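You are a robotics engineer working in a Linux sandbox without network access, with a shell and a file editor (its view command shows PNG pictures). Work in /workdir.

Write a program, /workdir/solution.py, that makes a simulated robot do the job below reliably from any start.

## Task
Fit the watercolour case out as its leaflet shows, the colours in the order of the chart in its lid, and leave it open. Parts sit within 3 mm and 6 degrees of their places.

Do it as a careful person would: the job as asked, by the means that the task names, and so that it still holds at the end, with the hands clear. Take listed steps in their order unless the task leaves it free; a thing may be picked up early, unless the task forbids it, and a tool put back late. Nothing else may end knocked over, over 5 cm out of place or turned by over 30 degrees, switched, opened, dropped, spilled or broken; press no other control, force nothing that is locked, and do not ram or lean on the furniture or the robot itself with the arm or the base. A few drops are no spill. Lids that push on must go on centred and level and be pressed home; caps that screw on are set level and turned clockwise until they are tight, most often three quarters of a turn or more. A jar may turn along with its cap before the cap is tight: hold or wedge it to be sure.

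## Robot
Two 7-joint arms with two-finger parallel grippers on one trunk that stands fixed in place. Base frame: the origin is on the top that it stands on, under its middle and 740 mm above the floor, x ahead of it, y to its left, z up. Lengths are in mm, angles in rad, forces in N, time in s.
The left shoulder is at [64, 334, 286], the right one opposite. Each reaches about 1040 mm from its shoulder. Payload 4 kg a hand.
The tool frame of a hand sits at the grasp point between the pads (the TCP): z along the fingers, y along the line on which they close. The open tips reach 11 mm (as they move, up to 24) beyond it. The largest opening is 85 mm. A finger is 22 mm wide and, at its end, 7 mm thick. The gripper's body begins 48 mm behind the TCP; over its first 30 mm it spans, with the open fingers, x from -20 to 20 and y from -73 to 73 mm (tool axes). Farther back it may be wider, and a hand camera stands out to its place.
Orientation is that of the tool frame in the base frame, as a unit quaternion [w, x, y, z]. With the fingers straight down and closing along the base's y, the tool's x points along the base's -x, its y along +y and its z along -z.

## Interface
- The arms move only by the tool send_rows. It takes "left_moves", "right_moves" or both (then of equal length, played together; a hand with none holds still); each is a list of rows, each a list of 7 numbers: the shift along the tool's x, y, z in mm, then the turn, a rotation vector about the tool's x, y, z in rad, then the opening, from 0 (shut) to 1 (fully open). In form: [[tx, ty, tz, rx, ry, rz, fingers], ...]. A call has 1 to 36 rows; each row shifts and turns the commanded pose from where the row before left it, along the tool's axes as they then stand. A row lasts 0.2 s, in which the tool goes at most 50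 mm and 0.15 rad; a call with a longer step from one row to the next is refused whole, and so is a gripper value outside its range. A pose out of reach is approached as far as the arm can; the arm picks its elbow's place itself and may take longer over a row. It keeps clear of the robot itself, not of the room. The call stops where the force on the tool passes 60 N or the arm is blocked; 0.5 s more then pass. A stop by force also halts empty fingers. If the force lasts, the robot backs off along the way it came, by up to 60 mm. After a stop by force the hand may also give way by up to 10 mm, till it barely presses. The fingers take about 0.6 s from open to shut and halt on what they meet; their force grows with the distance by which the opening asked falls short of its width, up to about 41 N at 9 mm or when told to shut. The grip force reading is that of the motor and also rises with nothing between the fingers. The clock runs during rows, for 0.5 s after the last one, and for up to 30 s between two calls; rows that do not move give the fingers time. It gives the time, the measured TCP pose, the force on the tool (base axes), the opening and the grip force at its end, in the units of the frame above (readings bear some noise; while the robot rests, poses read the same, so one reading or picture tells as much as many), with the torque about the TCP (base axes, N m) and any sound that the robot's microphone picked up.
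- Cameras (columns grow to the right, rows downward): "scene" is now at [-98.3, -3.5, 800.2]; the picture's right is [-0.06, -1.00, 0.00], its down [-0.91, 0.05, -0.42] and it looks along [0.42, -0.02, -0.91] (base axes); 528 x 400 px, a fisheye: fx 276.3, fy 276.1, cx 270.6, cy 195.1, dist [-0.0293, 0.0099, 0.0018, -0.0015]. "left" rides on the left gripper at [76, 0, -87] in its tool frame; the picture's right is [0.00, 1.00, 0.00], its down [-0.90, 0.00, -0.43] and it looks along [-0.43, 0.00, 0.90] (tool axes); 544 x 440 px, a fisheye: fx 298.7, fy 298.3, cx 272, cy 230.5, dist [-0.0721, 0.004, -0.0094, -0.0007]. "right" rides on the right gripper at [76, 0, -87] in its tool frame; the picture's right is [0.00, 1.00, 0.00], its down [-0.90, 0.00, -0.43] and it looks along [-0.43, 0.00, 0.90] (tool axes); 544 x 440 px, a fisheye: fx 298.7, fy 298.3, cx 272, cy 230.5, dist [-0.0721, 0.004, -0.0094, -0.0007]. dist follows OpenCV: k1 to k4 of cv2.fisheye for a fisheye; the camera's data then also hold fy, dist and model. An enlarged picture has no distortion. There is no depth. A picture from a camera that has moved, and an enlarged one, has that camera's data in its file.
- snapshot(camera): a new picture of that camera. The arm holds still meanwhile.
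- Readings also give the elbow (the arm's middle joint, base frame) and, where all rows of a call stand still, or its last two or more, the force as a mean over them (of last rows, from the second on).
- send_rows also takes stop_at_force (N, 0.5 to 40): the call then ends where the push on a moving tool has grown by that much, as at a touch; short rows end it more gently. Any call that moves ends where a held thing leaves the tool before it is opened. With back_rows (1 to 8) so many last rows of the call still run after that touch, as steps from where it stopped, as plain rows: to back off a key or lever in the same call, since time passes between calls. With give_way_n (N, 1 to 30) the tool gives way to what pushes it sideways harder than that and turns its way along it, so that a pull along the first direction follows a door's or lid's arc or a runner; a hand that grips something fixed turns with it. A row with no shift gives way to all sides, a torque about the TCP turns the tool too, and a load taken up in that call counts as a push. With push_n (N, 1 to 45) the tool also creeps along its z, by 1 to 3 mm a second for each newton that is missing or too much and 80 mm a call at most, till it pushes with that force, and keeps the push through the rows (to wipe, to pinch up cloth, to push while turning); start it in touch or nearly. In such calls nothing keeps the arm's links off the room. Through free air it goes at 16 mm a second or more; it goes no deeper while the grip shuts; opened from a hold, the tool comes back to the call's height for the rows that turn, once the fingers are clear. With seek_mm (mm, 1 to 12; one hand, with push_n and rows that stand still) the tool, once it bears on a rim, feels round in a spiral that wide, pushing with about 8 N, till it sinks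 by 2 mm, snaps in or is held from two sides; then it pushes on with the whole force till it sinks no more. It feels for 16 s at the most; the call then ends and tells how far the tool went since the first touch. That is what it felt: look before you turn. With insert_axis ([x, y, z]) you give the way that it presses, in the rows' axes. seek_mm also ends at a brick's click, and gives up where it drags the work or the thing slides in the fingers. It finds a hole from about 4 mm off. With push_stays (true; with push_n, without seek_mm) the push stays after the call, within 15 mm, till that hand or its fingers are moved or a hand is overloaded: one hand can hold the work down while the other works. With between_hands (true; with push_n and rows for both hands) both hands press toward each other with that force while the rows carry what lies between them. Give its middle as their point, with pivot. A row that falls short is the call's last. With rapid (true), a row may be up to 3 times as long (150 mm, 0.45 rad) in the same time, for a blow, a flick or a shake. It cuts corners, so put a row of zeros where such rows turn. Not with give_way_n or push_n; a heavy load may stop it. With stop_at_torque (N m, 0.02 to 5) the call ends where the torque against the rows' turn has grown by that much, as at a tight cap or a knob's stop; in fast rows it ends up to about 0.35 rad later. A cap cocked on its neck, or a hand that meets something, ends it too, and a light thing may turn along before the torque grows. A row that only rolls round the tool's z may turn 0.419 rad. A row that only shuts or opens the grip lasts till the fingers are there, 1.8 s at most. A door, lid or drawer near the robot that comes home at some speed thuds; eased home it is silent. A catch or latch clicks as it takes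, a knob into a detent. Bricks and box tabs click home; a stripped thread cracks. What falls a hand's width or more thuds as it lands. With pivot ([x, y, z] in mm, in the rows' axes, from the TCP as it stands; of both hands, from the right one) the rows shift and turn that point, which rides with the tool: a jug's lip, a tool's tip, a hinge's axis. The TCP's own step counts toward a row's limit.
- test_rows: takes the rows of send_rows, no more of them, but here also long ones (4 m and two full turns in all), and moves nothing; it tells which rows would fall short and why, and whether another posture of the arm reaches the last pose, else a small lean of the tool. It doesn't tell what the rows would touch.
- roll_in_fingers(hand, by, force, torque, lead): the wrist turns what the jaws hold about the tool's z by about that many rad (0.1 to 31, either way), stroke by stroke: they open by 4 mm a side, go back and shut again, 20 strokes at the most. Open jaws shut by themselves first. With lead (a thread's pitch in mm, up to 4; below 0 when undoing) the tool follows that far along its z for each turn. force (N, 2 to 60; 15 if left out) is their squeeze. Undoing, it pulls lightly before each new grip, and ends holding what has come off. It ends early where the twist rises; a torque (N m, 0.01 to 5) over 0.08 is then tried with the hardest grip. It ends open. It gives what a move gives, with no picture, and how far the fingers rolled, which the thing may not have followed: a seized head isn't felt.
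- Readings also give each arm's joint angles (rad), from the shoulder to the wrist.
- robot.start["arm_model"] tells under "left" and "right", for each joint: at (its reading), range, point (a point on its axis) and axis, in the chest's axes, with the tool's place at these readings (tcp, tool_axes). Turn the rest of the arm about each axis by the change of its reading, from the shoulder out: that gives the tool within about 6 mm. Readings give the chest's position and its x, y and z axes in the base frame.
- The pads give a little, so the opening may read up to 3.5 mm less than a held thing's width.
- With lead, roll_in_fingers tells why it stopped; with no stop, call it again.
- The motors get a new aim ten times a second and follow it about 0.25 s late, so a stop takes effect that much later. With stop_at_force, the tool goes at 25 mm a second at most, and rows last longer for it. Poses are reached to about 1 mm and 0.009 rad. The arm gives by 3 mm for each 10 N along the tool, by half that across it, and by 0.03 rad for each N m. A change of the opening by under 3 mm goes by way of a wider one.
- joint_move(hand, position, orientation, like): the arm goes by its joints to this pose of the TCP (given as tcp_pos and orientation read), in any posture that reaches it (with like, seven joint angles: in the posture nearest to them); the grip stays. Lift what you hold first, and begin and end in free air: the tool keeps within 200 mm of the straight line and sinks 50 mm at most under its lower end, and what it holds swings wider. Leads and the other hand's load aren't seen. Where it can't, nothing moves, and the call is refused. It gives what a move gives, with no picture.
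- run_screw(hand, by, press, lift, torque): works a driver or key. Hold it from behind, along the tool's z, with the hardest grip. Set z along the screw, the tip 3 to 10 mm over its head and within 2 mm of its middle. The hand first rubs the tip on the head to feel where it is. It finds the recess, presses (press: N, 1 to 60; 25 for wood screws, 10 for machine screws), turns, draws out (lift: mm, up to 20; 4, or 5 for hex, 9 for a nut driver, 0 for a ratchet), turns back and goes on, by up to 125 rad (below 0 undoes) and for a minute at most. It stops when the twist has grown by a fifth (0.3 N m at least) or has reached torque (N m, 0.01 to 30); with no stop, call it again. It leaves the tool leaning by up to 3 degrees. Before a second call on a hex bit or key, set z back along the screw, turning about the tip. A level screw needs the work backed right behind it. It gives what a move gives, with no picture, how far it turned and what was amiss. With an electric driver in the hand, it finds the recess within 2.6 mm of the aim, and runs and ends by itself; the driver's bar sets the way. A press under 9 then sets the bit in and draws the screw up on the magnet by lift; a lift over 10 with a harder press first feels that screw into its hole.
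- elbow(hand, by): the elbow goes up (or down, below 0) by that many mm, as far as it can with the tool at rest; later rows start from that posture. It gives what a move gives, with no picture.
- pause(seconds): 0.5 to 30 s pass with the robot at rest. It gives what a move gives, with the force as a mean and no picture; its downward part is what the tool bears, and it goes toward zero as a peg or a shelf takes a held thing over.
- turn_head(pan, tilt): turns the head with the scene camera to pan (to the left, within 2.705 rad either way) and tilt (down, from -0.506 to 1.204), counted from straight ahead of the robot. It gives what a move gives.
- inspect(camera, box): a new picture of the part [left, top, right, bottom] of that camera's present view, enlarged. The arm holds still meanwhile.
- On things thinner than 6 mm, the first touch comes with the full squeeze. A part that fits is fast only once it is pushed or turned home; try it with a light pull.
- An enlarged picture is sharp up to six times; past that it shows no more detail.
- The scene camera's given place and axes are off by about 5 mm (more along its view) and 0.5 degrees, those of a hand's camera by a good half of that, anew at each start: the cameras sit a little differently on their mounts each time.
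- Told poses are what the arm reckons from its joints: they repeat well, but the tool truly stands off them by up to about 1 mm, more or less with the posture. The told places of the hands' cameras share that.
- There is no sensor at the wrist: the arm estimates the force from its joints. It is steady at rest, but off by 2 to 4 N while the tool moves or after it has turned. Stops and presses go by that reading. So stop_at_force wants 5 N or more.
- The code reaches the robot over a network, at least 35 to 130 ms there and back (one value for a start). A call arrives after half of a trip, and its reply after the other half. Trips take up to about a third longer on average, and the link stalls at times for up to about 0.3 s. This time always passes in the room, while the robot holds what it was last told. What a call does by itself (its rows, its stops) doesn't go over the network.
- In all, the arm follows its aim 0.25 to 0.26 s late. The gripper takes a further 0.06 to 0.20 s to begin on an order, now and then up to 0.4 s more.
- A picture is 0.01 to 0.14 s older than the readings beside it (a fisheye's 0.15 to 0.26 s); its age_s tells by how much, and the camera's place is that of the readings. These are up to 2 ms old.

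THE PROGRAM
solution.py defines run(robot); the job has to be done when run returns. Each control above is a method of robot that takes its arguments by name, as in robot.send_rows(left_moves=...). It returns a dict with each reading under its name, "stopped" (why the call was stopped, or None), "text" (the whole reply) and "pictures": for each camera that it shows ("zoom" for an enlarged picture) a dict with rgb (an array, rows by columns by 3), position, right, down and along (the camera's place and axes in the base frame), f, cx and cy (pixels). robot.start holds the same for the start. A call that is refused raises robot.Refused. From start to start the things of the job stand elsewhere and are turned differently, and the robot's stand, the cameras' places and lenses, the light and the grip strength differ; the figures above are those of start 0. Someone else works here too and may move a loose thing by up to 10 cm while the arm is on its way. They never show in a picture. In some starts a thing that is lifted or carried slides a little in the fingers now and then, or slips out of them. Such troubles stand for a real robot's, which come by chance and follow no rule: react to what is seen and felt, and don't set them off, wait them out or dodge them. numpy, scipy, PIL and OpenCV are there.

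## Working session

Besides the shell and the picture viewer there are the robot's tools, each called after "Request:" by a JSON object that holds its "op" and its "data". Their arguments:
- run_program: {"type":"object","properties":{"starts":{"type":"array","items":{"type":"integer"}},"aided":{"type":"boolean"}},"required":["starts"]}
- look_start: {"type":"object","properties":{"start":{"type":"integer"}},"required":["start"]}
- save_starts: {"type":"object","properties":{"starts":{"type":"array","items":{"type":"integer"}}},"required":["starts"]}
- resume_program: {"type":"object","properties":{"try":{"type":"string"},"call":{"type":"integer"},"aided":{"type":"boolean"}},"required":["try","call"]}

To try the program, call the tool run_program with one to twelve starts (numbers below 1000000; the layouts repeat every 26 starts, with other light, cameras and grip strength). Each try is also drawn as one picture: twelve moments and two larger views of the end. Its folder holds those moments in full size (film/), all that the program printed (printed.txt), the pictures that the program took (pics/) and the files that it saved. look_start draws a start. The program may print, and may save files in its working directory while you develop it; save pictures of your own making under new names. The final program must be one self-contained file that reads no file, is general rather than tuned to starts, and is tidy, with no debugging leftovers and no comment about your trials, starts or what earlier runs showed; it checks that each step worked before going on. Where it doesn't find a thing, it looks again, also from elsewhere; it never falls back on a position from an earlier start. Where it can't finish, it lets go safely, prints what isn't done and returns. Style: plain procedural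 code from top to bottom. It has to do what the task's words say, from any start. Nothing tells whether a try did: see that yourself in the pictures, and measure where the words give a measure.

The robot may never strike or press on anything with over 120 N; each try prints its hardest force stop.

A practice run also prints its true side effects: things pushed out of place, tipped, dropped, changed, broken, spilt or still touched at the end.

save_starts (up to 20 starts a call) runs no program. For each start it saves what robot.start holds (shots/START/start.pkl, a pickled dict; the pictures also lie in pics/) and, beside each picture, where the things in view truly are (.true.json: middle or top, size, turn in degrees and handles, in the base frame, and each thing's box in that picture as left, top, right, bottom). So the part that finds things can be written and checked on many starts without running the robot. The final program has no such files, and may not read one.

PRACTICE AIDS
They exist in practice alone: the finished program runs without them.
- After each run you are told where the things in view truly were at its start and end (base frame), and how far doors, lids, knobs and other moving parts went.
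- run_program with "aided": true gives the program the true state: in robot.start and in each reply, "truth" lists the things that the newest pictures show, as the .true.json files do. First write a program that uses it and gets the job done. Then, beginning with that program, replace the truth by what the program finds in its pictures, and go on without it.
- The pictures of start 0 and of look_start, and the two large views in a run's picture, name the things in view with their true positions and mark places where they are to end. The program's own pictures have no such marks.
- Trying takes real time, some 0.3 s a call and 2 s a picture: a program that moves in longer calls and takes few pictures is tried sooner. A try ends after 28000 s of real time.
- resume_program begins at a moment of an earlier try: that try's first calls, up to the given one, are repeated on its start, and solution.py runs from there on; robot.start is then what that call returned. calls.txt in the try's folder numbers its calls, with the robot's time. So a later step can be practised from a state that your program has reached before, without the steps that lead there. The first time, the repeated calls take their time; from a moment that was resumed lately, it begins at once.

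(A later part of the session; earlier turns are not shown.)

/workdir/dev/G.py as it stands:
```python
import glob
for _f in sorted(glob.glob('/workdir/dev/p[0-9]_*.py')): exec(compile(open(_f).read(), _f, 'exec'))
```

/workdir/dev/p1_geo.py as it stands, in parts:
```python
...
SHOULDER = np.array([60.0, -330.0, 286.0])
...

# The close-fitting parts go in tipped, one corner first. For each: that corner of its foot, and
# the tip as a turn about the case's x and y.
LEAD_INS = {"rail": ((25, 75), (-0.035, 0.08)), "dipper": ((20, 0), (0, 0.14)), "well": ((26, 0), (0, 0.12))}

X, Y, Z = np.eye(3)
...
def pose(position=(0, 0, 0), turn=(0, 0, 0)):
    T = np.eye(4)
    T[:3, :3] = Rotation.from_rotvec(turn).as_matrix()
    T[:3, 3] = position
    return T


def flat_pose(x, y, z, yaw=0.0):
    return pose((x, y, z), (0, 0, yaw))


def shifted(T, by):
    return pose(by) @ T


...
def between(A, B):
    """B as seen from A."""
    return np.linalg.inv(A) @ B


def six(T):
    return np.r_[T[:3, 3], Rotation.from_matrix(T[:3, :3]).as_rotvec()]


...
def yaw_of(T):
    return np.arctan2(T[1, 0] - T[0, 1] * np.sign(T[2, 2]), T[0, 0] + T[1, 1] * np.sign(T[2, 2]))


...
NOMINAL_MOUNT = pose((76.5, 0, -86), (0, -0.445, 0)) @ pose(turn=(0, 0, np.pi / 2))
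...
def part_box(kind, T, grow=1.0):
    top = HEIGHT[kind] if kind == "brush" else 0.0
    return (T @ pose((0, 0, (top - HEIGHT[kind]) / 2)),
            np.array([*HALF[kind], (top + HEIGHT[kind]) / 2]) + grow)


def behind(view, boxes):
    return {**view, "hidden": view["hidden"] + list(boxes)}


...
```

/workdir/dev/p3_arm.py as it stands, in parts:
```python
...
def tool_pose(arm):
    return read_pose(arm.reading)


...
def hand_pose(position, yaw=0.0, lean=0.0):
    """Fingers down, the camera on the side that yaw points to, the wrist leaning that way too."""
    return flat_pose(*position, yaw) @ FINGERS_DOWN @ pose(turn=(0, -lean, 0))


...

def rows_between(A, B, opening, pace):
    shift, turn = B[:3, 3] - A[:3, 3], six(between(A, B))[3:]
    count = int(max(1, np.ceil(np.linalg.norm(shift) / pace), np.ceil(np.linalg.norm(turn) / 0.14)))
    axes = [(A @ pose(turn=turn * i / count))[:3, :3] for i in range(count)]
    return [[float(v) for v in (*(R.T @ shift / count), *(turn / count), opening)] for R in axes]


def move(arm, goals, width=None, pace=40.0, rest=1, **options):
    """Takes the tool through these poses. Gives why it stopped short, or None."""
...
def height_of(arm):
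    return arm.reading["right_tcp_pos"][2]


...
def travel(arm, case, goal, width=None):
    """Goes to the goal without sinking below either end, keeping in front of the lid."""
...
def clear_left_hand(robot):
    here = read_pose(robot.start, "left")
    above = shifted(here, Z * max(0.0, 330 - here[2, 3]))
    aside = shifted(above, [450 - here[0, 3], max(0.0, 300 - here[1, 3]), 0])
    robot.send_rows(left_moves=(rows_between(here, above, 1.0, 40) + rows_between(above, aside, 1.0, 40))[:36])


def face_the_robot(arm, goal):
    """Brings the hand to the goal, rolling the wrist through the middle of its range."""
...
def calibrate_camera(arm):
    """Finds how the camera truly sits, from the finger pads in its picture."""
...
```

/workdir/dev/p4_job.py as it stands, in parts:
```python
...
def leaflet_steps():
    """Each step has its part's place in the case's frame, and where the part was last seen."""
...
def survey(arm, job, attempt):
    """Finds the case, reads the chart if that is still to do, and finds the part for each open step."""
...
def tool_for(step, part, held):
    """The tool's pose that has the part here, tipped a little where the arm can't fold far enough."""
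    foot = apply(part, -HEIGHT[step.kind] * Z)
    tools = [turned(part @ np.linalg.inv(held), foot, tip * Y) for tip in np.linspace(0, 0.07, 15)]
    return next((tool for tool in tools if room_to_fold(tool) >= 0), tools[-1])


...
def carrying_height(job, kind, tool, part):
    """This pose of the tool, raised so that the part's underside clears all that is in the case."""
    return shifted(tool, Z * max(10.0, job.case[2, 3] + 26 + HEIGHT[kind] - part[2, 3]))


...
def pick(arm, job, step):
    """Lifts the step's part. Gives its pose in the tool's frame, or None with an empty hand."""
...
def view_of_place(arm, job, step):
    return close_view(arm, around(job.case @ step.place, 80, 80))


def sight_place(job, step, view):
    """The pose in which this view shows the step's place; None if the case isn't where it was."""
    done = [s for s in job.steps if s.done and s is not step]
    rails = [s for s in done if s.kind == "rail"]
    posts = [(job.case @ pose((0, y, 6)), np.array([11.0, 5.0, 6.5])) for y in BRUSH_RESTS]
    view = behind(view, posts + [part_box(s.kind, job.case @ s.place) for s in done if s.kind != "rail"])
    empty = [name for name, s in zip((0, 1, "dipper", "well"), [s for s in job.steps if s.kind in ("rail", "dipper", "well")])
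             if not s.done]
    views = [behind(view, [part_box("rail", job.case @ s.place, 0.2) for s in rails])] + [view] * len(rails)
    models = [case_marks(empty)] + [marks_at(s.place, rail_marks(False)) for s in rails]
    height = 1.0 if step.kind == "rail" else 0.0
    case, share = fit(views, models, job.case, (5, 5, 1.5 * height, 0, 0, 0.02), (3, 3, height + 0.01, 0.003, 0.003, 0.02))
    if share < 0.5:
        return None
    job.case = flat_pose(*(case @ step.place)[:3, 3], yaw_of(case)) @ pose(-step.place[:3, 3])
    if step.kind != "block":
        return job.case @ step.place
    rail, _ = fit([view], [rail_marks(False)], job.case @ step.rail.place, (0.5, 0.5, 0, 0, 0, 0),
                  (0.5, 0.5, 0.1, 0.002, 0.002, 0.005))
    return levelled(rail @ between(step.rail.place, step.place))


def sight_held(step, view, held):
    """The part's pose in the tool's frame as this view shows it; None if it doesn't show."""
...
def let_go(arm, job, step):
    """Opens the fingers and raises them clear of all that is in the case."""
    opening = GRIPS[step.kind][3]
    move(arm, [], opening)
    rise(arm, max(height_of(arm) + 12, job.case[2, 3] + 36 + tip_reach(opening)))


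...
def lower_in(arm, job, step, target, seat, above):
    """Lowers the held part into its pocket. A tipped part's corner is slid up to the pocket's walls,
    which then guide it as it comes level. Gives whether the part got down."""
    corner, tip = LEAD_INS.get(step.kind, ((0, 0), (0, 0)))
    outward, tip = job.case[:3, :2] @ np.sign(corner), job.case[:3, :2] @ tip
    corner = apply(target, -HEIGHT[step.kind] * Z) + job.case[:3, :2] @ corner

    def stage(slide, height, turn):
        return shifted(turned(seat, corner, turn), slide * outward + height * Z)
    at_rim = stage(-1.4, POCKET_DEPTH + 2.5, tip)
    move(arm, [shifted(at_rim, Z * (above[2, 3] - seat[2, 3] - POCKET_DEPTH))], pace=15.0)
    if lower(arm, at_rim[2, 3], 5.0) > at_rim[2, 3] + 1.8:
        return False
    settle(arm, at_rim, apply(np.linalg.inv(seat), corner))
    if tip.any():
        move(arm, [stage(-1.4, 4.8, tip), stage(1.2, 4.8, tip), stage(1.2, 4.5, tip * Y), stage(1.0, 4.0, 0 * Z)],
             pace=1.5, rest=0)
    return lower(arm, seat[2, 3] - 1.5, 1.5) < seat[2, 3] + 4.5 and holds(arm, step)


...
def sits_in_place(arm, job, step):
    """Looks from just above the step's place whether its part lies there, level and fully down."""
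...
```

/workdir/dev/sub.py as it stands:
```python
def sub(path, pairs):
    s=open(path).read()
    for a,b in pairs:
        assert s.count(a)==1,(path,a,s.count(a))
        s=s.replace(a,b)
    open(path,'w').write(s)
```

Request:
{"op": "run_program", "data": {"starts": [21,20]}}

```text
start 21: the program ran to its end; ended at 313 s after 245 calls; force stops 0; side effects: none; picture: runs/022_start21/film.png
truly, at the start (base frame, mm): pan rail middle [466.0, -425.0, 15.0], turned 90.0 degrees; pan rail middle [466.0, -235.0, 15.0], turned 90.0 degrees; watercolour block middle [391.0, -80.0, 17.0], turned 90.0 degrees; watercolour block middle [311.0, -500.0, 17.0], turned 96.0 degrees; watercolour block middle [311.0, -160.0, 17.0], turned 85.0 degrees; watercolour block middle [391.0, -580.0, 17.0], turned 88.0 degrees; watercolour block middle [311.0, -580.0, 17.0], turned 97.0 degrees; watercolour block middle [391.0, -160.0, 17.0], turned 86.0 degrees; watercolour block middle [391.0, -500.0, 17.0], turned 86.0 degrees; watercolour block middle [311.0, -80.0, 17.0], turned 97.0 degrees; mixing well middle [231.0, -160.0, 18.0], turned 90.0 degrees; brass dipper middle [231.0, -80.0, 22.0], turned 90.0 degrees; travel brush middle [236.0, -545.0, 23.0], turned 90.0 degrees; painting t-shirt middle [362.0, -774.0, 38.0], its own corners (two of the hem, then the upper outer ends) [[370.0, -854.0, 6.0], [359.0, -782.0, 5.0], [460.0, -725.0, 5.0], [286.0, -829.0, 5.0]], the middle of its top edge [386.0, -686.0, 12.0], 20% lying open; basket middle [371.0, -778.0, 35.0], turned 0.0 degrees; empty paint tube middle [261.0, 98.0, 45.0], turned 90.0 degrees
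truly, at the end (base frame, mm): pan rail middle [372.0, -350.0, 21.0], turned 89.0 degrees; pan rail middle [295.0, -349.0, 21.0], turned 89.0 degrees; watercolour block middle [391.0, -80.0, 17.0], turned 90.0 degrees; watercolour block middle [311.0, -500.0, 17.0], turned 96.0 degrees; watercolour block middle [311.0, -160.0, 17.0], turned 85.0 degrees; watercolour block middle [391.0, -580.0, 17.0], turned 88.0 degrees; watercolour block middle [311.0, -580.0, 17.0], turned 97.0 degrees; watercolour block middle [476.0, -155.0, 17.0], turned 82.0 degrees; watercolour block middle [391.0, -500.0, 17.0], turned 86.0 degrees; watercolour block middle [311.0, -80.0, 17.0], turned 97.0 degrees; mixing well middle [371.0, -241.0, 27.0], turned 88.0 degrees; brass dipper middle [299.0, -240.0, 28.0], turned 94.0 degrees; travel brush middle [236.0, -545.0, 23.0], turned 90.0 degrees; watercolour case middle [334.0, -321.0, 22.0], turned 89.0 degrees; paint box board middle [351.0, -330.0, 13.0], turned 90.0 degrees; watercolour case lid middle [222.0, -318.0, 88.0], turned to 105.0 degrees (shut 0.0, open 105.0)
truly, parts that move: watercolour case lid turns from 0 (shut) to 105 (open) degrees: 105 at the start, 105 to 105 on the way, 105 at the end
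the rail by the hinge True [slid 0.3 0.1 case 0.9] (1.2, 1.2) True 0.5 [slid 0.0 0.0 case 3.0] (-1.2, 1.2) True 0.5 [slid 0.0 0.6 case 2.0] (1.2, -1.2) True 0.4 [slid 0.0 0.0 case 2.6] (-1.2, -1.2) True 0.2 [slid 0.0 0.0 case 0.4] (0, 0) True 0.3
not down the front rail 125.7
the front rail True [slid 0.2 0.3 case 0.5] (1.2, 1.2) True 0.3 [slid 0.0 0.1 case 3.4] (-1.2, 1.2) False 6.3 [slid 0.1 1.1 case 2.2] (1.2, -1.2) True 0.3 [slid 0.0 0.1 case 2.5] (-1.2, -1.2) True 0.8 [slid 0.0 0.1 case 0.4] (0, 0) True 0.6
the dipper True [slid 0.4 1.0 case 0.9] (1.2, 1.2) True 2.5 [slid 2.7 10.2 case 1.0] (-1.2, 1.2) True -0.8 [slid 0.4 0.7 case 1.7] (1.2, -1.2) True 3.4 [slid 3.0 10.8 case 0.4] (-1.2, -1.2) True 0.0 [slid 0.3 2.5 case 1.4] (0, 0) True 0.1
check failed the well 312.9
the well False [slid 0.4 0.3 case 4.8] (1.2, 1.2) True 0.1 [slid 0.1 0.4 case 1.7] (-1.2, 1.2) True 3.4 [slid 1.2 7.7 case 1.0] (1.2, -1.2) True 0.2 [slid 0.1 0.5 case 1.8] (-1.2, -1.2) True 0.2 [slid 0.1 0.1 case 0.7] (0, 0) True 2.5

start 20: the program crashed; ended at 188 s after 148 calls; force stops 0; side effects: wc pot is still touched; picture: runs/022_start20/film.png
truly, at the start (base frame, mm): pan rail middle [466.0, -425.0, 15.0], turned 90.0 degrees; pan rail middle [466.0, -235.0, 15.0], turned 90.0 degrees; watercolour block middle [391.0, -80.0, 17.0], turned 90.0 degrees; watercolour block middle [311.0, -500.0, 17.0], turned 96.0 degrees; watercolour block middle [311.0, -160.0, 17.0], turned 85.0 degrees; watercolour block middle [391.0, -580.0, 17.0], turned 88.0 degrees; watercolour block middle [311.0, -580.0, 17.0], turned 97.0 degrees; watercolour block middle [391.0, -160.0, 17.0], turned 86.0 degrees; watercolour block middle [391.0, -500.0, 17.0], turned 86.0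 degrees; watercolour block middle [311.0, -80.0, 17.0], turned 97.0 degrees; mixing well middle [231.0, -160.0, 18.0], turned 90.0 degrees; brass dipper middle [231.0, -80.0, 22.0], turned 90.0 degrees; travel brush middle [236.0, -545.0, 23.0], turned 90.0 degrees; watercolour case lid middle [204.0, -330.0, 89.0], turned to 105.0 degrees (shut 0.0, open 105.0); paint box board middle [351.0, -330.0, 13.0], turned 90.0 degrees; watercolour case middle [316.0, -330.0, 22.0], turned 90.0 degrees
truly, at the end (base frame, mm): pan rail middle [290.0, -347.0, 21.0], turned 91.0 degrees; pan rail middle [367.0, -345.0, 21.0], turned 91.0 degrees; watercolour block middle [391.0, -80.0, 17.0], turned 90.0 degrees; watercolour block middle [311.0, -500.0, 17.0], turned 96.0 degrees; watercolour block middle [311.0, -160.0, 17.0], turned 85.0 degrees; watercolour block middle [391.0, -580.0, 17.0], turned 88.0 degrees; watercolour block middle [311.0, -580.0, 17.0], turned 97.0 degrees; watercolour block middle [391.0, -160.0, 17.0], turned 86.0 degrees; watercolour block middle [391.0, -500.0, 17.0], turned 86.0 degrees; watercolour block middle [311.0, -80.0, 17.0], turned 97.0 degrees; mixing well middle [231.0, -160.0, 18.0], turned 90.0 degrees; brass dipper middle [290.0, -236.0, 65.0], turned 93.0 degrees; travel brush middle [236.0, -545.0, 23.0], turned 90.0 degrees; watercolour case lid middle [216.0, -319.0, 89.0], turned to 105.0 degrees (shut 0.0, open 105.0); watercolour case middle [327.0, -317.0, 22.0], turned 91.0 degrees; paint box board middle [351.0, -330.0, 13.0], turned 90.0 degrees
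truly, parts that move: watercolour case lid turns from 0 (shut) to 105 (open) degrees: 105 at the start, 105 to 105 on the way, 105 at the end
the rail by the hinge True [slid 0.4 0.1 case 1.0] (1.2, 1.2) True 1.0 [slid 0.1 0.1 case 3.5] (-1.2, 1.2) True 0.5 [slid 0.1 0.1 case 2.9] (1.2, -1.2) True 0.2 [slid 0.0 0.1 case 1.7] (-1.2, -1.2) True 0.3 [slid 0.0 0.0 case 0.4] (0, 0) True 0.1
not down the front rail 124.7
not down the front rail 137.3
the front rail True [slid 0.1 0.2 case 0.9] (1.2, 1.2) True 1.1 [slid 0.1 0.1 case 2.4] (-1.2, 1.2) False 6.3 [slid 0.2 2.0 case 1.8] (1.2, -1.2) False 5.5 [slid 0.1 0.4 case 2.5] (-1.2, -1.2) True 0.3 [slid 0.1 0.1 case 0.6] (0, 0) True 0.1
Traceback (most recent call last):
  File "solution.py", line 994, in run
    _run(robot)
    ~~~~^^^^^^^
  File "solution.py", line 1014, in _run
    moved = six(between(held, new)); held = new
                ~~~~~~~^^^^^^^^^^^
  File "solution.py", line 79, in between
    return np.linalg.inv(A) @ B
           ~~~~~~~~~~~~~~~~~^~~
ValueError: matmul: Input operand 1 does not have enough dimensions (has 0, gufunc core with signature (n?,k),(k,m?)->(n?,m?) requires 1)
```

```bash
cd /workdir/dev; cat sub.py; cat stats.py; cat show.py; grep -n "well" -A400 ../runs/022_start21/trace.txt | tail -32 | cut -c1-170
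```

```text
def sub(path, pairs):
    s=open(path).read()
    for a,b in pairs:
        assert s.count(a)==1,(path,a,s.count(a))
        s=s.replace(a,b)
    open(path,'w').write(s)
"""stats.py RUNPREFIX...: margins of all fits"""
import sys,re,glob,collections,numpy as np
np.set_printoptions(suppress=True,precision=2,linewidth=200)
S=collections.defaultdict(list); short=collections.defaultdict(list)
for pre in sys.argv[1:]:
  for d in sorted(glob.glob(f'/workdir/runs/{pre}_*')):
    kind='-'; name=''; notes=[]; ws=[]
    for l in open(d+'/trace.txt'):
        if 'grip yaw' in l:
            name=l.split(' grip')[0]; kind=next(k for k in ('rail','colour','dipper','well','brush') if k in name)
        m=re.match(r'\s+fit#(\d+) (\w+) share ([\d.]+) d \[(.*)\]',l)
        if m:
            v=np.array(m[4].split(),float); S[m[2],kind if m[2] not in('case_in',) else '-'].append((float(m[3]),v,d.split('/')[-1]+'#'+m[1]))
            if m[2]=='sight_held' and (np.abs(v[:3]).max()>1.0 or np.abs(v[3:]).max()>2): notes.append(f'HELD {name} #{m[1]} {v}')
        if 'FEEL' in l: notes.append('feel '+name.replace(' of the chart','')+' '+(re.search(r'touch: (\[.*?\])',l) or [0,''])[1])
        if 'SURVEY' in l: notes.append('survey')
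    print(d.split('/')[-1],'; '.join(notes[1:]))
for k,v in sorted(S.items()):
    sh=np.array([x[0] for x in v]); D=np.array([x[1] for x in v])
    print(f'{k[0]:16s}{k[1]:7s} n={len(v):3d} share min {sh.min():.2f} ({v[sh.argmin()][2]}) med {np.median(sh):.2f} mean',D.mean(0),'max',np.abs(D).max(0))
"""show.py RUN fit#... : overlays of logged fits -> /tmp/m.png"""
import sys; sys.path.insert(0,'/workdir/dev')
from tools import *
import G
L=pickle.load(open(f'/workdir/runs/{sys.argv[1]}/log.pkl','rb'))
ims=[];lab=[]
for a in sys.argv[2:]:
    raw=a.endswith('r'); ids=[int(x) for x in a.rstrip('r').split('+')]
    e=L[ids[0]]
    if e['who']=='above':
        for v in e['views']: ims.append(flip(bgr(v))); lab.append(a)
        continue
    im=bgr(e['views'][0]).copy()
    for k,col in zip(ids,((0,255,0),(255,255,0),(255,0,255))):
        e=L[k]
        if not raw:
            for v,m in zip(e['views'],e['models']): overlay(G,v,m,e['T'],im,col)
    ims.append(flip(im)); lab.append(f"{a} {e['who']} {e['share']:.2f}")
sheet(ims,min(3,len(ims)),labels=lab)
182-   settle [-0.37 -0.07  0.53] 0.001 F [-1.6  1.1  1. ]
183-   move lower t 275.5 stopped stopped in row 5 (right hand): the force on the tool changed by as muc guard tcp [ 369.3 -240.2   48. ] F [ 1.3 -2.4  1.2] w 52.1 []
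184-   lowered to 43.1 short by 4.9
185-   fit#48 sight_held share 0.75 d [-1.22 -0.01 -0.17  0.1  -7.75  0.  ]
186-   fit#49 sight_place share 0.87 d [-0.73  0.71  0.    0.06  0.12  0.36]
187-  place [ 368.28 -241.64   32.51   89.24    0.  ]
188-   move lower t 280.3 stopped None guard tcp [ 372.1 -237.4   56.6] F [-0.5 -0.3  0.3] w 52.1 []
189-   lowered to 56.6 short by 0.0
190-   settle [-0.15 -0.14 -0.16] 0.0025 F [-0.3 -0.3 -0.6]
191-   move lower t 287.1 stopped None guard tcp [ 370.5 -238.5   44.4] F [-0.2 -0.5  5.8] w 52.1 []
192-   lowered to 42.7 short by 1.7
193-   fit#50 sight_held share 0.78 d [ 0.08 -0.01  0.08  0.11 -0.46 -0.  ]
194-   fit#51 sight_place share 0.89 d [ 1.72  0.04 -0.    0.18  0.12 -0.42]
195-  place [ 370.61 -241.93   32.69   88.82    0.  ]
196-   move lower t 292.5 stopped None guard tcp [ 371.4 -238.2   56.6] F [ 0.6 -0.4  1.7] w 52.1 []
197-   lowered to 56.7 short by -0.1
198-   settle [ 0.4   0.2  -0.16] 0.003 F [0.8 0.7 1. ]
199-   move lower t 300.6 stopped None guard tcp [ 370.4 -238.1   44.5] F [-0.9  0.   6.1] w 52.1 []
200-   lowered to 42.8 short by 1.7
201-   fit#52 sight_held share 0.77 d [-0.1   0.02 -0.05 -0.04 -0.06 -0.  ]
202-   fit#53 sight_place share 0.89 d [-0.51  0.41  0.    0.25  0.13 -0.1 ]
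203-  place [ 370.27 -241.62   32.96   88.72    0.  ]
204-   move lower t 306.1 stopped None guard tcp [ 372.5 -236.6   56.4] F [ 0.3 -1.   1.3] w 52.1 []
205-   lowered to 57.0 short by -0.6
206-   settle [0.08 0.17 0.46] -0.0014 F [ 0.3 -1.   1.3]
207-   move lower t 310.1 stopped stopped in row 4 (right hand): the force on the tool changed by as muc guard tcp [ 370.9 -237.4   47.1] F [-0.6  0.4  1. ] w 52.1 []
208-   lowered to 43.1 short by 4.0
209-   move let_go t 311.5 stopped None  tcp [ 371.5 -236.4   47.2] F [-0.4  1.1  0.8] w 56.8 []
210-   fit#54 sight_place share 0.77 d [ 0.95  0.32 -0.01  0.21  0.3   0.15]
211-  place [ 371.08 -241.27   33.07   88.87    0.  ]
212-   fit#55 sits_in_place share 0.45 d [-3.12  0.79 -0.42 -1.63 -2.14 -0.  ]
213-  sits False
```

```bash
cd /workdir/dev; cat > /tmp/e.py <<'EOF'
from sub import sub
sub('p1_geo.py',[('''# The close-fitting parts go in tipped, one corner first. For each: that corner of its foot, and
# the tip as a turn about the case's x and y.
LEAD_INS = {"rail": ((25, 75), (-0.035, 0.08)), "dipper": ((20, 0), (0, 0.14)), "well": ((26, 0), (0, 0.12))}
''','''# The close-fitting parts go in tipped, one corner first. For each: that corner of its foot, the
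# tip as a turn about the case's x and y, and how far from the pocket's walls the corner dips in.
LEAD_INS = {"rail": ((25, 75), (-0.035, 0.08), 1.6), "dipper": ((0, 20), (-0.16, 0), 3.0),
            "well": ((26, 0), (0, 0.13), 3.0)}
''')])
sub('p3_arm.py',[('''def rows_between(A, B, opening, pace):
''','''def rows_between(A, B, opening, pace):
    """Rows of at most pace mm each; slow rows turn slowly too."""
'''),
('''np.ceil(np.linalg.norm(turn) / 0.14)))''','''np.ceil(np.linalg.norm(turn) / min(0.14, pace / 50))))''')])
sub('p4_job.py',[('''LEAD_INS.get(step.kind, ((0, 0), (0, 0)))''','''LEAD_INS.get(step.kind, ((0, 0), (0, 0), 0))'''),
('''    corner, tip = LEAD''','''    corner, tip, short = LEAD'''),
('''    at_rim = stage(-1.4, POCKET''','''    at_rim = stage(-short, POCKET'''),
('''[stage(-1.4, 4.8, tip), stage(1.2, 4.8, tip), stage(1.2, 4.5, tip * Y), stage(1.0, 4.0, 0 * Z)],
             pace=1.5, rest=0)''','''[stage(-short, 5.0, tip), stage(1.4, 5.0, tip), stage(1.8, 4.5, tip * Y), stage(2.2, 3.5, 0 * Z)],
             pace=1.5, rest=0)'''),
('''    job.case = flat_pose(*(case @ step.place)[:3, 3], yaw_of(case)) @ pose(-step.place[:3, 3])
''','''    job.case = flat_pose(*(case @ step.place)[:2, 3], 0, yaw_of(case)) @ pose(-step.place[:3, 3])
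    job.case[2, 3] = case[2, 3] if step.kind == "rail" else level
'''),
('''    height = 1.0 if step.kind == "rail" else 0.0
''','''    height, level = 1.0 if step.kind == "rail" else 0.0, job.case[2, 3]
'''),
])
EOF
python3 /tmp/e.py; sed -i 's/job.case\[2, 3\] = case\[2, 3\] if step.kind == "rail" else level/job.case[2, 3] = (case @ step.place)[2, 3] - step.place[2, 3] if step.kind == "rail" else level/' p4_job.py
cat > tail_ins.py <<'EOF'


# ---- insertion experiment: the same part in and out with aim errors
def _run(robot):
    arm = SimpleNamespace(robot=robot, reading=robot.start, opening=1.0, mount=NOMINAL_MOUNT)
    job = SimpleNamespace(steps=leaflet_steps(), case=None, swatches=None)
    clear_left_hand(robot)
    face_the_robot(arm, hand_pose((SHOULDER[0] + 270, SHOULDER[1] - 165, 240)))
    calibrate_camera(arm)
    survey(arm, job, 0)
    E = 0.8
    for step in (job.steps[0], job.steps[1], job.steps[10], job.steps[11]):
        held = pick(arm, job, step)
        if held is None: continue
        target = job.case @ step.place
        travel(arm, job.case, carrying_height(job, step.kind, tool_for(step, target, held), target))
        out = []
        for err in ((E, E), (-E, E), (E, -E), (-E, -E), (0, 0)):
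            view = view_of_place(arm, job, step)
            new = sight_held(step, view, held)
            if new is None: new = held
            moved = six(between(held, new)); held = new
            old = job.case
            target = sight_place(job, step, behind(view, [part_box(step.kind, view["tool"] @ held)]))
            target = shifted(target, (*err, 0))
            seat = tool_for(step, target, held); above = carrying_height(job, step.kind, seat, target)
            ok = lower_in(arm, job, step, target, seat, above)
            out.append(f"[{np.abs(moved[3:]).max()*57:.0f}d c{np.linalg.norm(job.case[:3,3]-old[:3,3]):.1f}] {height_of(arm)-seat[2,3]:.1f}")
            if any(err): move(arm, [shifted(tool_pose(arm), Z * (above[2, 3] - height_of(arm))), above], pace=12.0)
        let_go(arm, job, step)
        step.done = sits_in_place(arm, job, step)
        print(step.name, step.done, *out)
EOF
cat p[0-9]_*.py tail_log.py tail_ins.py > ../solution.py; python3 -m py_compile ../solution.py
```

```text
Traceback (most recent call last):
  File "/tmp/e.py", line 1, in <module>
    from sub import sub
ModuleNotFoundError: No module named 'sub'
```

Request:
{"op": "run_program", "data": {"starts": [21,20,3]}}

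```text
start 21: the program ran to its end; ended at 297 s after 223 calls; force stops 0; side effects: none; picture: runs/023_start21/film.png
truly, at the start (base frame, mm): pan rail middle [466.0, -425.0, 15.0], turned 90.0 degrees; pan rail middle [466.0, -235.0, 15.0], turned 90.0 degrees; watercolour block middle [391.0, -80.0, 17.0], turned 90.0 degrees; watercolour block middle [311.0, -500.0, 17.0], turned 96.0 degrees; watercolour block middle [311.0, -160.0, 17.0], turned 85.0 degrees; watercolour block middle [391.0, -580.0, 17.0], turned 88.0 degrees; watercolour block middle [311.0, -580.0, 17.0], turned 97.0 degrees; watercolour block middle [391.0, -160.0, 17.0], turned 86.0 degrees; watercolour block middle [391.0, -500.0, 17.0], turned 86.0 degrees; watercolour block middle [311.0, -80.0, 17.0], turned 97.0 degrees; mixing well middle [231.0, -160.0, 18.0], turned 90.0 degrees; brass dipper middle [231.0, -80.0, 22.0], turned 90.0 degrees; travel brush middle [236.0, -545.0, 23.0], turned 90.0 degrees; painting t-shirt middle [362.0, -774.0, 38.0], its own corners (two of the hem, then the upper outer ends) [[370.0, -854.0, 6.0], [359.0, -782.0, 5.0], [460.0, -725.0, 5.0], [286.0, -829.0, 5.0]], the middle of its top edge [386.0, -686.0, 12.0], 20% lying open; basket middle [371.0, -778.0, 35.0], turned 0.0 degrees; empty paint tube middle [261.0, 98.0, 45.0], turned 90.0 degrees
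truly, at the end (base frame, mm): pan rail middle [374.0, -350.0, 21.0], turned 87.0 degrees; pan rail middle [298.0, -346.0, 21.0], turned 87.0 degrees; watercolour block middle [391.0, -80.0, 17.0], turned 90.0 degrees; watercolour block middle [311.0, -500.0, 17.0], turned 96.0 degrees; watercolour block middle [311.0, -160.0, 17.0], turned 85.0 degrees; watercolour block middle [391.0, -580.0, 17.0], turned 88.0 degrees; watercolour block middle [311.0, -580.0, 17.0], turned 97.0 degrees; watercolour block middle [391.0, -160.0, 17.0], turned 86.0 degrees; watercolour block middle [391.0, -500.0, 17.0], turned 86.0 degrees; watercolour block middle [311.0, -80.0, 17.0], turned 97.0 degrees; mixing well middle [376.0, -240.0, 24.0], turned 94.0 degrees; brass dipper middle [304.0, -237.0, 28.0], turned 88.0 degrees; travel brush middle [236.0, -545.0, 23.0], turned 90.0 degrees; watercolour case middle [337.0, -319.0, 22.0], turned 87.0 degrees; paint box board middle [351.0, -330.0, 13.0], turned 90.0 degrees; watercolour case lid middle [226.0, -314.0, 88.0], turned to 105.0 degrees (shut 0.0, open 105.0)
truly, parts that move: watercolour case lid turns from 0 (shut) to 105 (open) degrees: 105 at the start, 105 to 105 on the way, 105 at the end
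the rail by the hinge True [0d c1.4] 0.2 [0d c3.2] 0.2 [0d c2.2] 0.3 [0d c1.8] 0.1 [0d c0.7] 0.3
not down the front rail 127.2
the front rail True [0d c0.2] 0.4 [0d c3.1] 5.9 [2d c3.1] 0.6 [0d c1.6] 0.6 [0d c0.3] 0.3
the dipper True [1d c0.2] -0.3 [0d c2.1] -0.2 [1d c0.9] -0.3 [1d c2.1] 0.1 [0d c0.8] -0.0
the well True [0d c2.6] 1.3 [0d c1.6] 0.2 [0d c0.2] 0.2 [0d c1.4] 0.2 [0d c0.2] 0.1

start 20: the program ran to its end; ended at 309 s after 246 calls; force stops 0; side effects: none; picture: runs/023_start20/film.png
truly, at the start (base frame, mm): pan rail middle [466.0, -425.0, 15.0], turned 90.0 degrees; pan rail middle [466.0, -235.0, 15.0], turned 90.0 degrees; watercolour block middle [391.0, -80.0, 17.0], turned 90.0 degrees; watercolour block middle [311.0, -500.0, 17.0], turned 96.0 degrees; watercolour block middle [311.0, -160.0, 17.0], turned 85.0 degrees; watercolour block middle [391.0, -580.0, 17.0], turned 88.0 degrees; watercolour block middle [311.0, -580.0, 17.0], turned 97.0 degrees; watercolour block middle [391.0, -160.0, 17.0], turned 86.0 degrees; watercolour block middle [391.0, -500.0, 17.0], turned 86.0 degrees; watercolour block middle [311.0, -80.0, 17.0], turned 97.0 degrees; mixing well middle [231.0, -160.0, 18.0], turned 90.0 degrees; brass dipper middle [231.0, -80.0, 22.0], turned 90.0 degrees; travel brush middle [236.0, -545.0, 23.0], turned 90.0 degrees; watercolour case lid middle [204.0, -330.0, 89.0], turned to 105.0 degrees (shut 0.0, open 105.0); paint box board middle [351.0, -330.0, 13.0], turned 90.0 degrees; watercolour case middle [316.0, -330.0, 22.0], turned 90.0 degrees
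truly, at the end (base frame, mm): pan rail middle [294.0, -351.0, 21.0], turned 89.0 degrees; pan rail middle [372.0, -352.0, 21.0], turned 88.0 degrees; watercolour block middle [391.0, -80.0, 17.0], turned 90.0 degrees; watercolour block middle [311.0, -500.0, 17.0], turned 96.0 degrees; watercolour block middle [311.0, -160.0, 17.0], turned 85.0 degrees; watercolour block middle [391.0, -580.0, 17.0], turned 88.0 degrees; watercolour block middle [311.0, -580.0, 17.0], turned 97.0 degrees; watercolour block middle [391.0, -160.0, 17.0], turned 86.0 degrees; watercolour block middle [391.0, -500.0, 17.0], turned 86.0 degrees; watercolour block middle [311.0, -80.0, 17.0], turned 97.0 degrees; mixing well middle [371.0, -242.0, 28.0], turned 86.0 degrees; brass dipper middle [298.0, -242.0, 28.0], turned 93.0 degrees; travel brush middle [236.0, -545.0, 23.0], turned 90.0 degrees; watercolour case middle [334.0, -322.0, 22.0], turned 89.0 degrees; paint box board middle [351.0, -330.0, 13.0], turned 90.0 degrees; watercolour case lid middle [222.0, -320.0, 88.0], turned to 105.0 degrees (shut 0.0, open 105.0)
truly, parts that move: watercolour case lid turns from 0 (shut) to 105 (open) degrees: 105 at the start, 104.9 to 105 on the way, 105 at the end
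the rail by the hinge True [0d c0.8] 0.4 [0d c2.7] 0.2 [0d c2.3] 0.3 [0d c2.1] 0.2 [0d c0.7] 0.3
the front rail True [0d c0.3] 0.5 [0d c2.1] 0.4 [0d c1.3] 0.4 [0d c1.7] 0.1 [0d c0.5] 0.8
check failed the dipper 233.9
the dipper False [1d c0.5] -1.1 [5d c1.8] -0.7 [0d c1.3] 1.3 [0d c2.7] 1.3 [10d c0.6] 2.7
not down the well 298.4
not down the well 307.1
check failed the well 309.3
the well False [0d c1.3] 1.9 [6d c0.8] 2.7 [7d c0.4] 3.0 [5d c1.0] 5.2 [1d c0.1] 5.6

start 3: the program ran to its end; ended at 316 s after 241 calls; force stops 0; side effects: none; picture: runs/023_start3/film.png
truly, at the start (base frame, mm): pan rail middle [466.0, -425.0, 15.0], turned 90.0 degrees; pan rail middle [466.0, -235.0, 15.0], turned 90.0 degrees; watercolour block middle [391.0, -80.0, 17.0], turned 90.0 degrees; watercolour block middle [311.0, -500.0, 17.0], turned 96.0 degrees; watercolour block middle [311.0, -160.0, 17.0], turned 85.0 degrees; watercolour block middle [391.0, -580.0, 17.0], turned 88.0 degrees; watercolour block middle [311.0, -580.0, 17.0], turned 97.0 degrees; watercolour block middle [391.0, -160.0, 17.0], turned 86.0 degrees; watercolour block middle [391.0, -500.0, 17.0], turned 86.0 degrees; watercolour block middle [311.0, -80.0, 17.0], turned 97.0 degrees; mixing well middle [231.0, -160.0, 18.0], turned 90.0 degrees; brass dipper middle [231.0, -80.0, 22.0], turned 90.0 degrees; travel brush middle [236.0, -545.0, 23.0], turned 90.0 degrees; empty paint tube middle [261.0, 98.0, 45.0], turned 90.0 degrees; brass nozzle middle [261.0, 158.0, 29.0], turned 90.0 degrees; yoke middle [166.0, 122.0, 16.0], turned 90.0 degrees
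truly, at the end (base frame, mm): pan rail middle [296.0, -347.0, 21.0], turned 88.0 degrees; pan rail middle [373.0, -350.0, 21.0], turned 88.0 degrees; watercolour block middle [391.0, -80.0, 17.0], turned 90.0 degrees; watercolour block middle [311.0, -500.0, 17.0], turned 96.0 degrees; watercolour block middle [311.0, -160.0, 17.0], turned 85.0 degrees; watercolour block middle [391.0, -580.0, 17.0], turned 88.0 degrees; watercolour block middle [311.0, -580.0, 17.0], turned 97.0 degrees; watercolour block middle [391.0, -160.0, 17.0], turned 86.0 degrees; watercolour block middle [391.0, -500.0, 17.0], turned 86.0 degrees; watercolour block middle [311.0, -80.0, 17.0], turned 97.0 degrees; mixing well middle [375.0, -238.0, 29.0], turned 88.0 degrees; brass dipper middle [302.0, -238.0, 28.0], turned 87.0 degrees; travel brush middle [236.0, -545.0, 23.0], turned 90.0 degrees; watercolour case middle [336.0, -320.0, 22.0], turned 88.0 degrees; paint box board middle [351.0, -330.0, 13.0], turned 90.0 degrees; watercolour case lid middle [224.0, -315.0, 88.0], turned to 105.0 degrees (shut 0.0, open 105.0)
truly, parts that move: watercolour case lid turns from 0 (shut) to 105 (open) degrees: 105 at the start, 105 to 105 on the way, 105 at the end
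the rail by the hinge True [0d c0.9] 0.1 [0d c2.6] 0.4 [0d c1.5] 0.0 [0d c1.8] 0.9 [0d c0.9] -0.1
the front rail True [0d c0.6] 0.6 [0d c2.9] 1.0 [1d c2.0] 0.4 [0d c1.8] 0.4 [0d c0.4] 0.3
the dipper True [1d c0.3] -0.6 [0d c2.1] -0.6 [1d c1.4] -0.5 [0d c2.8] 4.1 [2d c1.4] 3.2
not down the well 290.4
check failed the well 315.5
the well False [0d c1.6] 3.0 [7d c1.3] 2.3 [5d c1.5] 5.7 [0d c0.4] 4.1 [2d c0.4] 4.3
```

```bash
cd /workdir/dev; cp /tmp/e.py ./_e.py 2>/dev/null && python3 _e.py && rm _e.py; sed -i 's/job.case\[2, 3\] = case\[2, 3\] if step.kind == "rail" else level/job.case[2, 3] = (case @ step.place)[2, 3] - step.place[2, 3] if step.kind == "rail" else level/' p4_job.py
grep -n "LEAD_INS\|short\|level$" p*.py; grep -n "pace / 50" p3_arm.py; cat p[0-9]_*.py tail_log.py tail_ins.py > ../solution.py; python3 -m py_compile ../solution.py && echo built
```

```text
p1_geo.py:52:LEAD_INS = {"rail": ((25, 75), (-0.035, 0.08), 1.6), "dipper": ((0, 20), (-0.16, 0), 3.0),
p1_geo.py:175:# A model is an array of marks, short pieces of edge. A mark holds four vectors: its middle, half
p3_arm.py:35:    """Takes the tool through these poses. Gives why it stopped short, or None."""
p4_job.py:196:    job.case[2, 3] = (case @ step.place)[2, 3] - step.place[2, 3] if step.kind == "rail" else level
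p4_job.py:231:    corner, tip, short = LEAD_INS.get(step.kind, ((0, 0), (0, 0), 0))
p4_job.py:237:    at_rim = stage(-short, POCKET_DEPTH + 2.5, tip)
p4_job.py:243:        move(arm, [stage(-short, 5.0, tip), stage(1.4, 5.0, tip), stage(1.8, 4.5, tip * Y), stage(2.2, 3.5, 0 * Z)],
29:    count = int(max(1, np.ceil(np.linalg.norm(shift) / pace), np.ceil(np.linalg.norm(turn) / min(0.14, pace / 50))))
built
```

Request:
{"op": "run_program", "data": {"starts": [20,3]}}

```text
start 20: the program ran to its end; ended at 296 s after 217 calls; force stops 0; side effects: none; picture: runs/024_start20/film.png
truly, at the start (base frame, mm): pan rail middle [466.0, -425.0, 15.0], turned 90.0 degrees; pan rail middle [466.0, -235.0, 15.0], turned 90.0 degrees; watercolour block middle [391.0, -80.0, 17.0], turned 90.0 degrees; watercolour block middle [311.0, -500.0, 17.0], turned 96.0 degrees; watercolour block middle [311.0, -160.0, 17.0], turned 85.0 degrees; watercolour block middle [391.0, -580.0, 17.0], turned 88.0 degrees; watercolour block middle [311.0, -580.0, 17.0], turned 97.0 degrees; watercolour block middle [391.0, -160.0, 17.0], turned 86.0 degrees; watercolour block middle [391.0, -500.0, 17.0], turned 86.0 degrees; watercolour block middle [311.0, -80.0, 17.0], turned 97.0 degrees; mixing well middle [231.0, -160.0, 18.0], turned 90.0 degrees; brass dipper middle [231.0, -80.0, 22.0], turned 90.0 degrees; travel brush middle [236.0, -545.0, 23.0], turned 90.0 degrees; watercolour case lid middle [204.0, -330.0, 89.0], turned to 105.0 degrees (shut 0.0, open 105.0); paint box board middle [351.0, -330.0, 13.0], turned 90.0 degrees; watercolour case middle [316.0, -330.0, 22.0], turned 90.0 degrees
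truly, at the end (base frame, mm): pan rail middle [294.0, -335.0, 21.0], turned 93.0 degrees; pan rail middle [370.0, -330.0, 21.0], turned 93.0 degrees; watercolour block middle [391.0, -80.0, 17.0], turned 90.0 degrees; watercolour block middle [311.0, -500.0, 17.0], turned 96.0 degrees; watercolour block middle [311.0, -160.0, 17.0], turned 85.0 degrees; watercolour block middle [391.0, -580.0, 17.0], turned 88.0 degrees; watercolour block middle [311.0, -580.0, 17.0], turned 97.0 degrees; watercolour block middle [391.0, -160.0, 17.0], turned 86.0 degrees; watercolour block middle [391.0, -500.0, 17.0], turned 86.0 degrees; watercolour block middle [311.0, -80.0, 17.0], turned 97.0 degrees; mixing well middle [361.0, -222.0, 27.0], turned 91.0 degrees; brass dipper middle [289.0, -226.0, 28.0], turned 106.0 degrees; travel brush middle [236.0, -545.0, 23.0], turned 90.0 degrees; watercolour case middle [330.0, -304.0, 22.0], turned 93.0 degrees; paint box board middle [351.0, -330.0, 13.0], turned 90.0 degrees; watercolour case lid middle [218.0, -310.0, 88.0], turned to 105.0 degrees (shut 0.0, open 105.0)
truly, parts that move: watercolour case lid turns from 0 (shut) to 105 (open) degrees: 105 at the start, 105 to 105 on the way, 105 at the end
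the rail by the hinge True [0d c1.0] 0.3 [0d c3.4] 0.6 [0d c2.8] 0.2 [0d c2.1] 0.2 [0d c1.9] 0.4
the front rail True [0d c0.7] 0.4 [0d c2.9] 0.4 [0d c3.1] 0.7 [0d c2.7] 0.3 [0d c2.0] 0.3
check failed the dipper 229.4
the dipper False [1d c0.5] 0.0 [0d c1.8] 1.3 [0d c0.1] 0.0 [4d c0.2] 0.3 [10d c0.7] 2.4
not down the well 284.6
not down the well 293.9
check failed the well 296.2
the well False [0d c6.7] 3.2 [8d c2.2] 1.9 [5d c0.5] 3.1 [4d c1.2] 5.1 [1d c0.2] 6.0

start 3: the program ran to its end; ended at 320 s after 236 calls; force stops 0; side effects: none; picture: runs/024_start3/film.png
truly, at the start (base frame, mm): pan rail middle [466.0, -425.0, 15.0], turned 90.0 degrees; pan rail middle [466.0, -235.0, 15.0], turned 90.0 degrees; watercolour block middle [391.0, -80.0, 17.0], turned 90.0 degrees; watercolour block middle [311.0, -500.0, 17.0], turned 96.0 degrees; watercolour block middle [311.0, -160.0, 17.0], turned 85.0 degrees; watercolour block middle [391.0, -580.0, 17.0], turned 88.0 degrees; watercolour block middle [311.0, -580.0, 17.0], turned 97.0 degrees; watercolour block middle [391.0, -160.0, 17.0], turned 86.0 degrees; watercolour block middle [391.0, -500.0, 17.0], turned 86.0 degrees; watercolour block middle [311.0, -80.0, 17.0], turned 97.0 degrees; mixing well middle [231.0, -160.0, 18.0], turned 90.0 degrees; brass dipper middle [231.0, -80.0, 22.0], turned 90.0 degrees; travel brush middle [236.0, -545.0, 23.0], turned 90.0 degrees; empty paint tube middle [261.0, 98.0, 45.0], turned 90.0 degrees; brass nozzle middle [261.0, 158.0, 29.0], turned 90.0 degrees; yoke middle [166.0, 122.0, 16.0], turned 90.0 degrees
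truly, at the end (base frame, mm): pan rail middle [303.0, -335.0, 21.0], turned 89.0 degrees; pan rail middle [380.0, -336.0, 21.0], turned 89.0 degrees; watercolour block middle [391.0, -80.0, 17.0], turned 90.0 degrees; watercolour block middle [311.0, -500.0, 17.0], turned 96.0 degrees; watercolour block middle [311.0, -160.0, 17.0], turned 85.0 degrees; watercolour block middle [391.0, -580.0, 17.0], turned 88.0 degrees; watercolour block middle [311.0, -580.0, 17.0], turned 97.0 degrees; watercolour block middle [391.0, -160.0, 17.0], turned 86.0 degrees; watercolour block middle [391.0, -500.0, 17.0], turned 86.0 degrees; watercolour block middle [311.0, -80.0, 17.0], turned 97.0 degrees; mixing well middle [378.0, -227.0, 24.0], turned 89.0 degrees; brass dipper middle [306.0, -226.0, 28.0], turned 98.0 degrees; travel brush middle [236.0, -545.0, 23.0], turned 90.0 degrees; watercolour case middle [342.0, -307.0, 22.0], turned 89.0 degrees; paint box board middle [351.0, -330.0, 13.0], turned 90.0 degrees; watercolour case lid middle [230.0, -305.0, 88.0], turned to 105.0 degrees (shut 0.0, open 105.0)
truly, parts that move: watercolour case lid turns from 0 (shut) to 105 (open) degrees: 105 at the start, 105 to 105 on the way, 105 at the end
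the rail by the hinge True [0d c1.4] 0.0 [0d c3.7] 0.4 [0d c2.9] 0.4 [0d c2.5] 0.4 [0d c1.4] 0.5
the front rail True [0d c0.5] 0.1 [0d c3.9] 0.5 [0d c2.9] 0.0 [0d c3.2] 0.3 [0d c1.0] 0.1
not down the dipper 195.6
the dipper True [1d c0.2] 4.7 [3d c1.6] 0.1 [0d c1.8] 0.0 [1d c0.6] 0.3 [0d c0.1] 0.1
the well True [0d c1.4] 0.6 [0d c2.5] 0.6 [0d c2.1] 0.8 [0d c1.9] 0.4 [0d c0.3] 0.5
```

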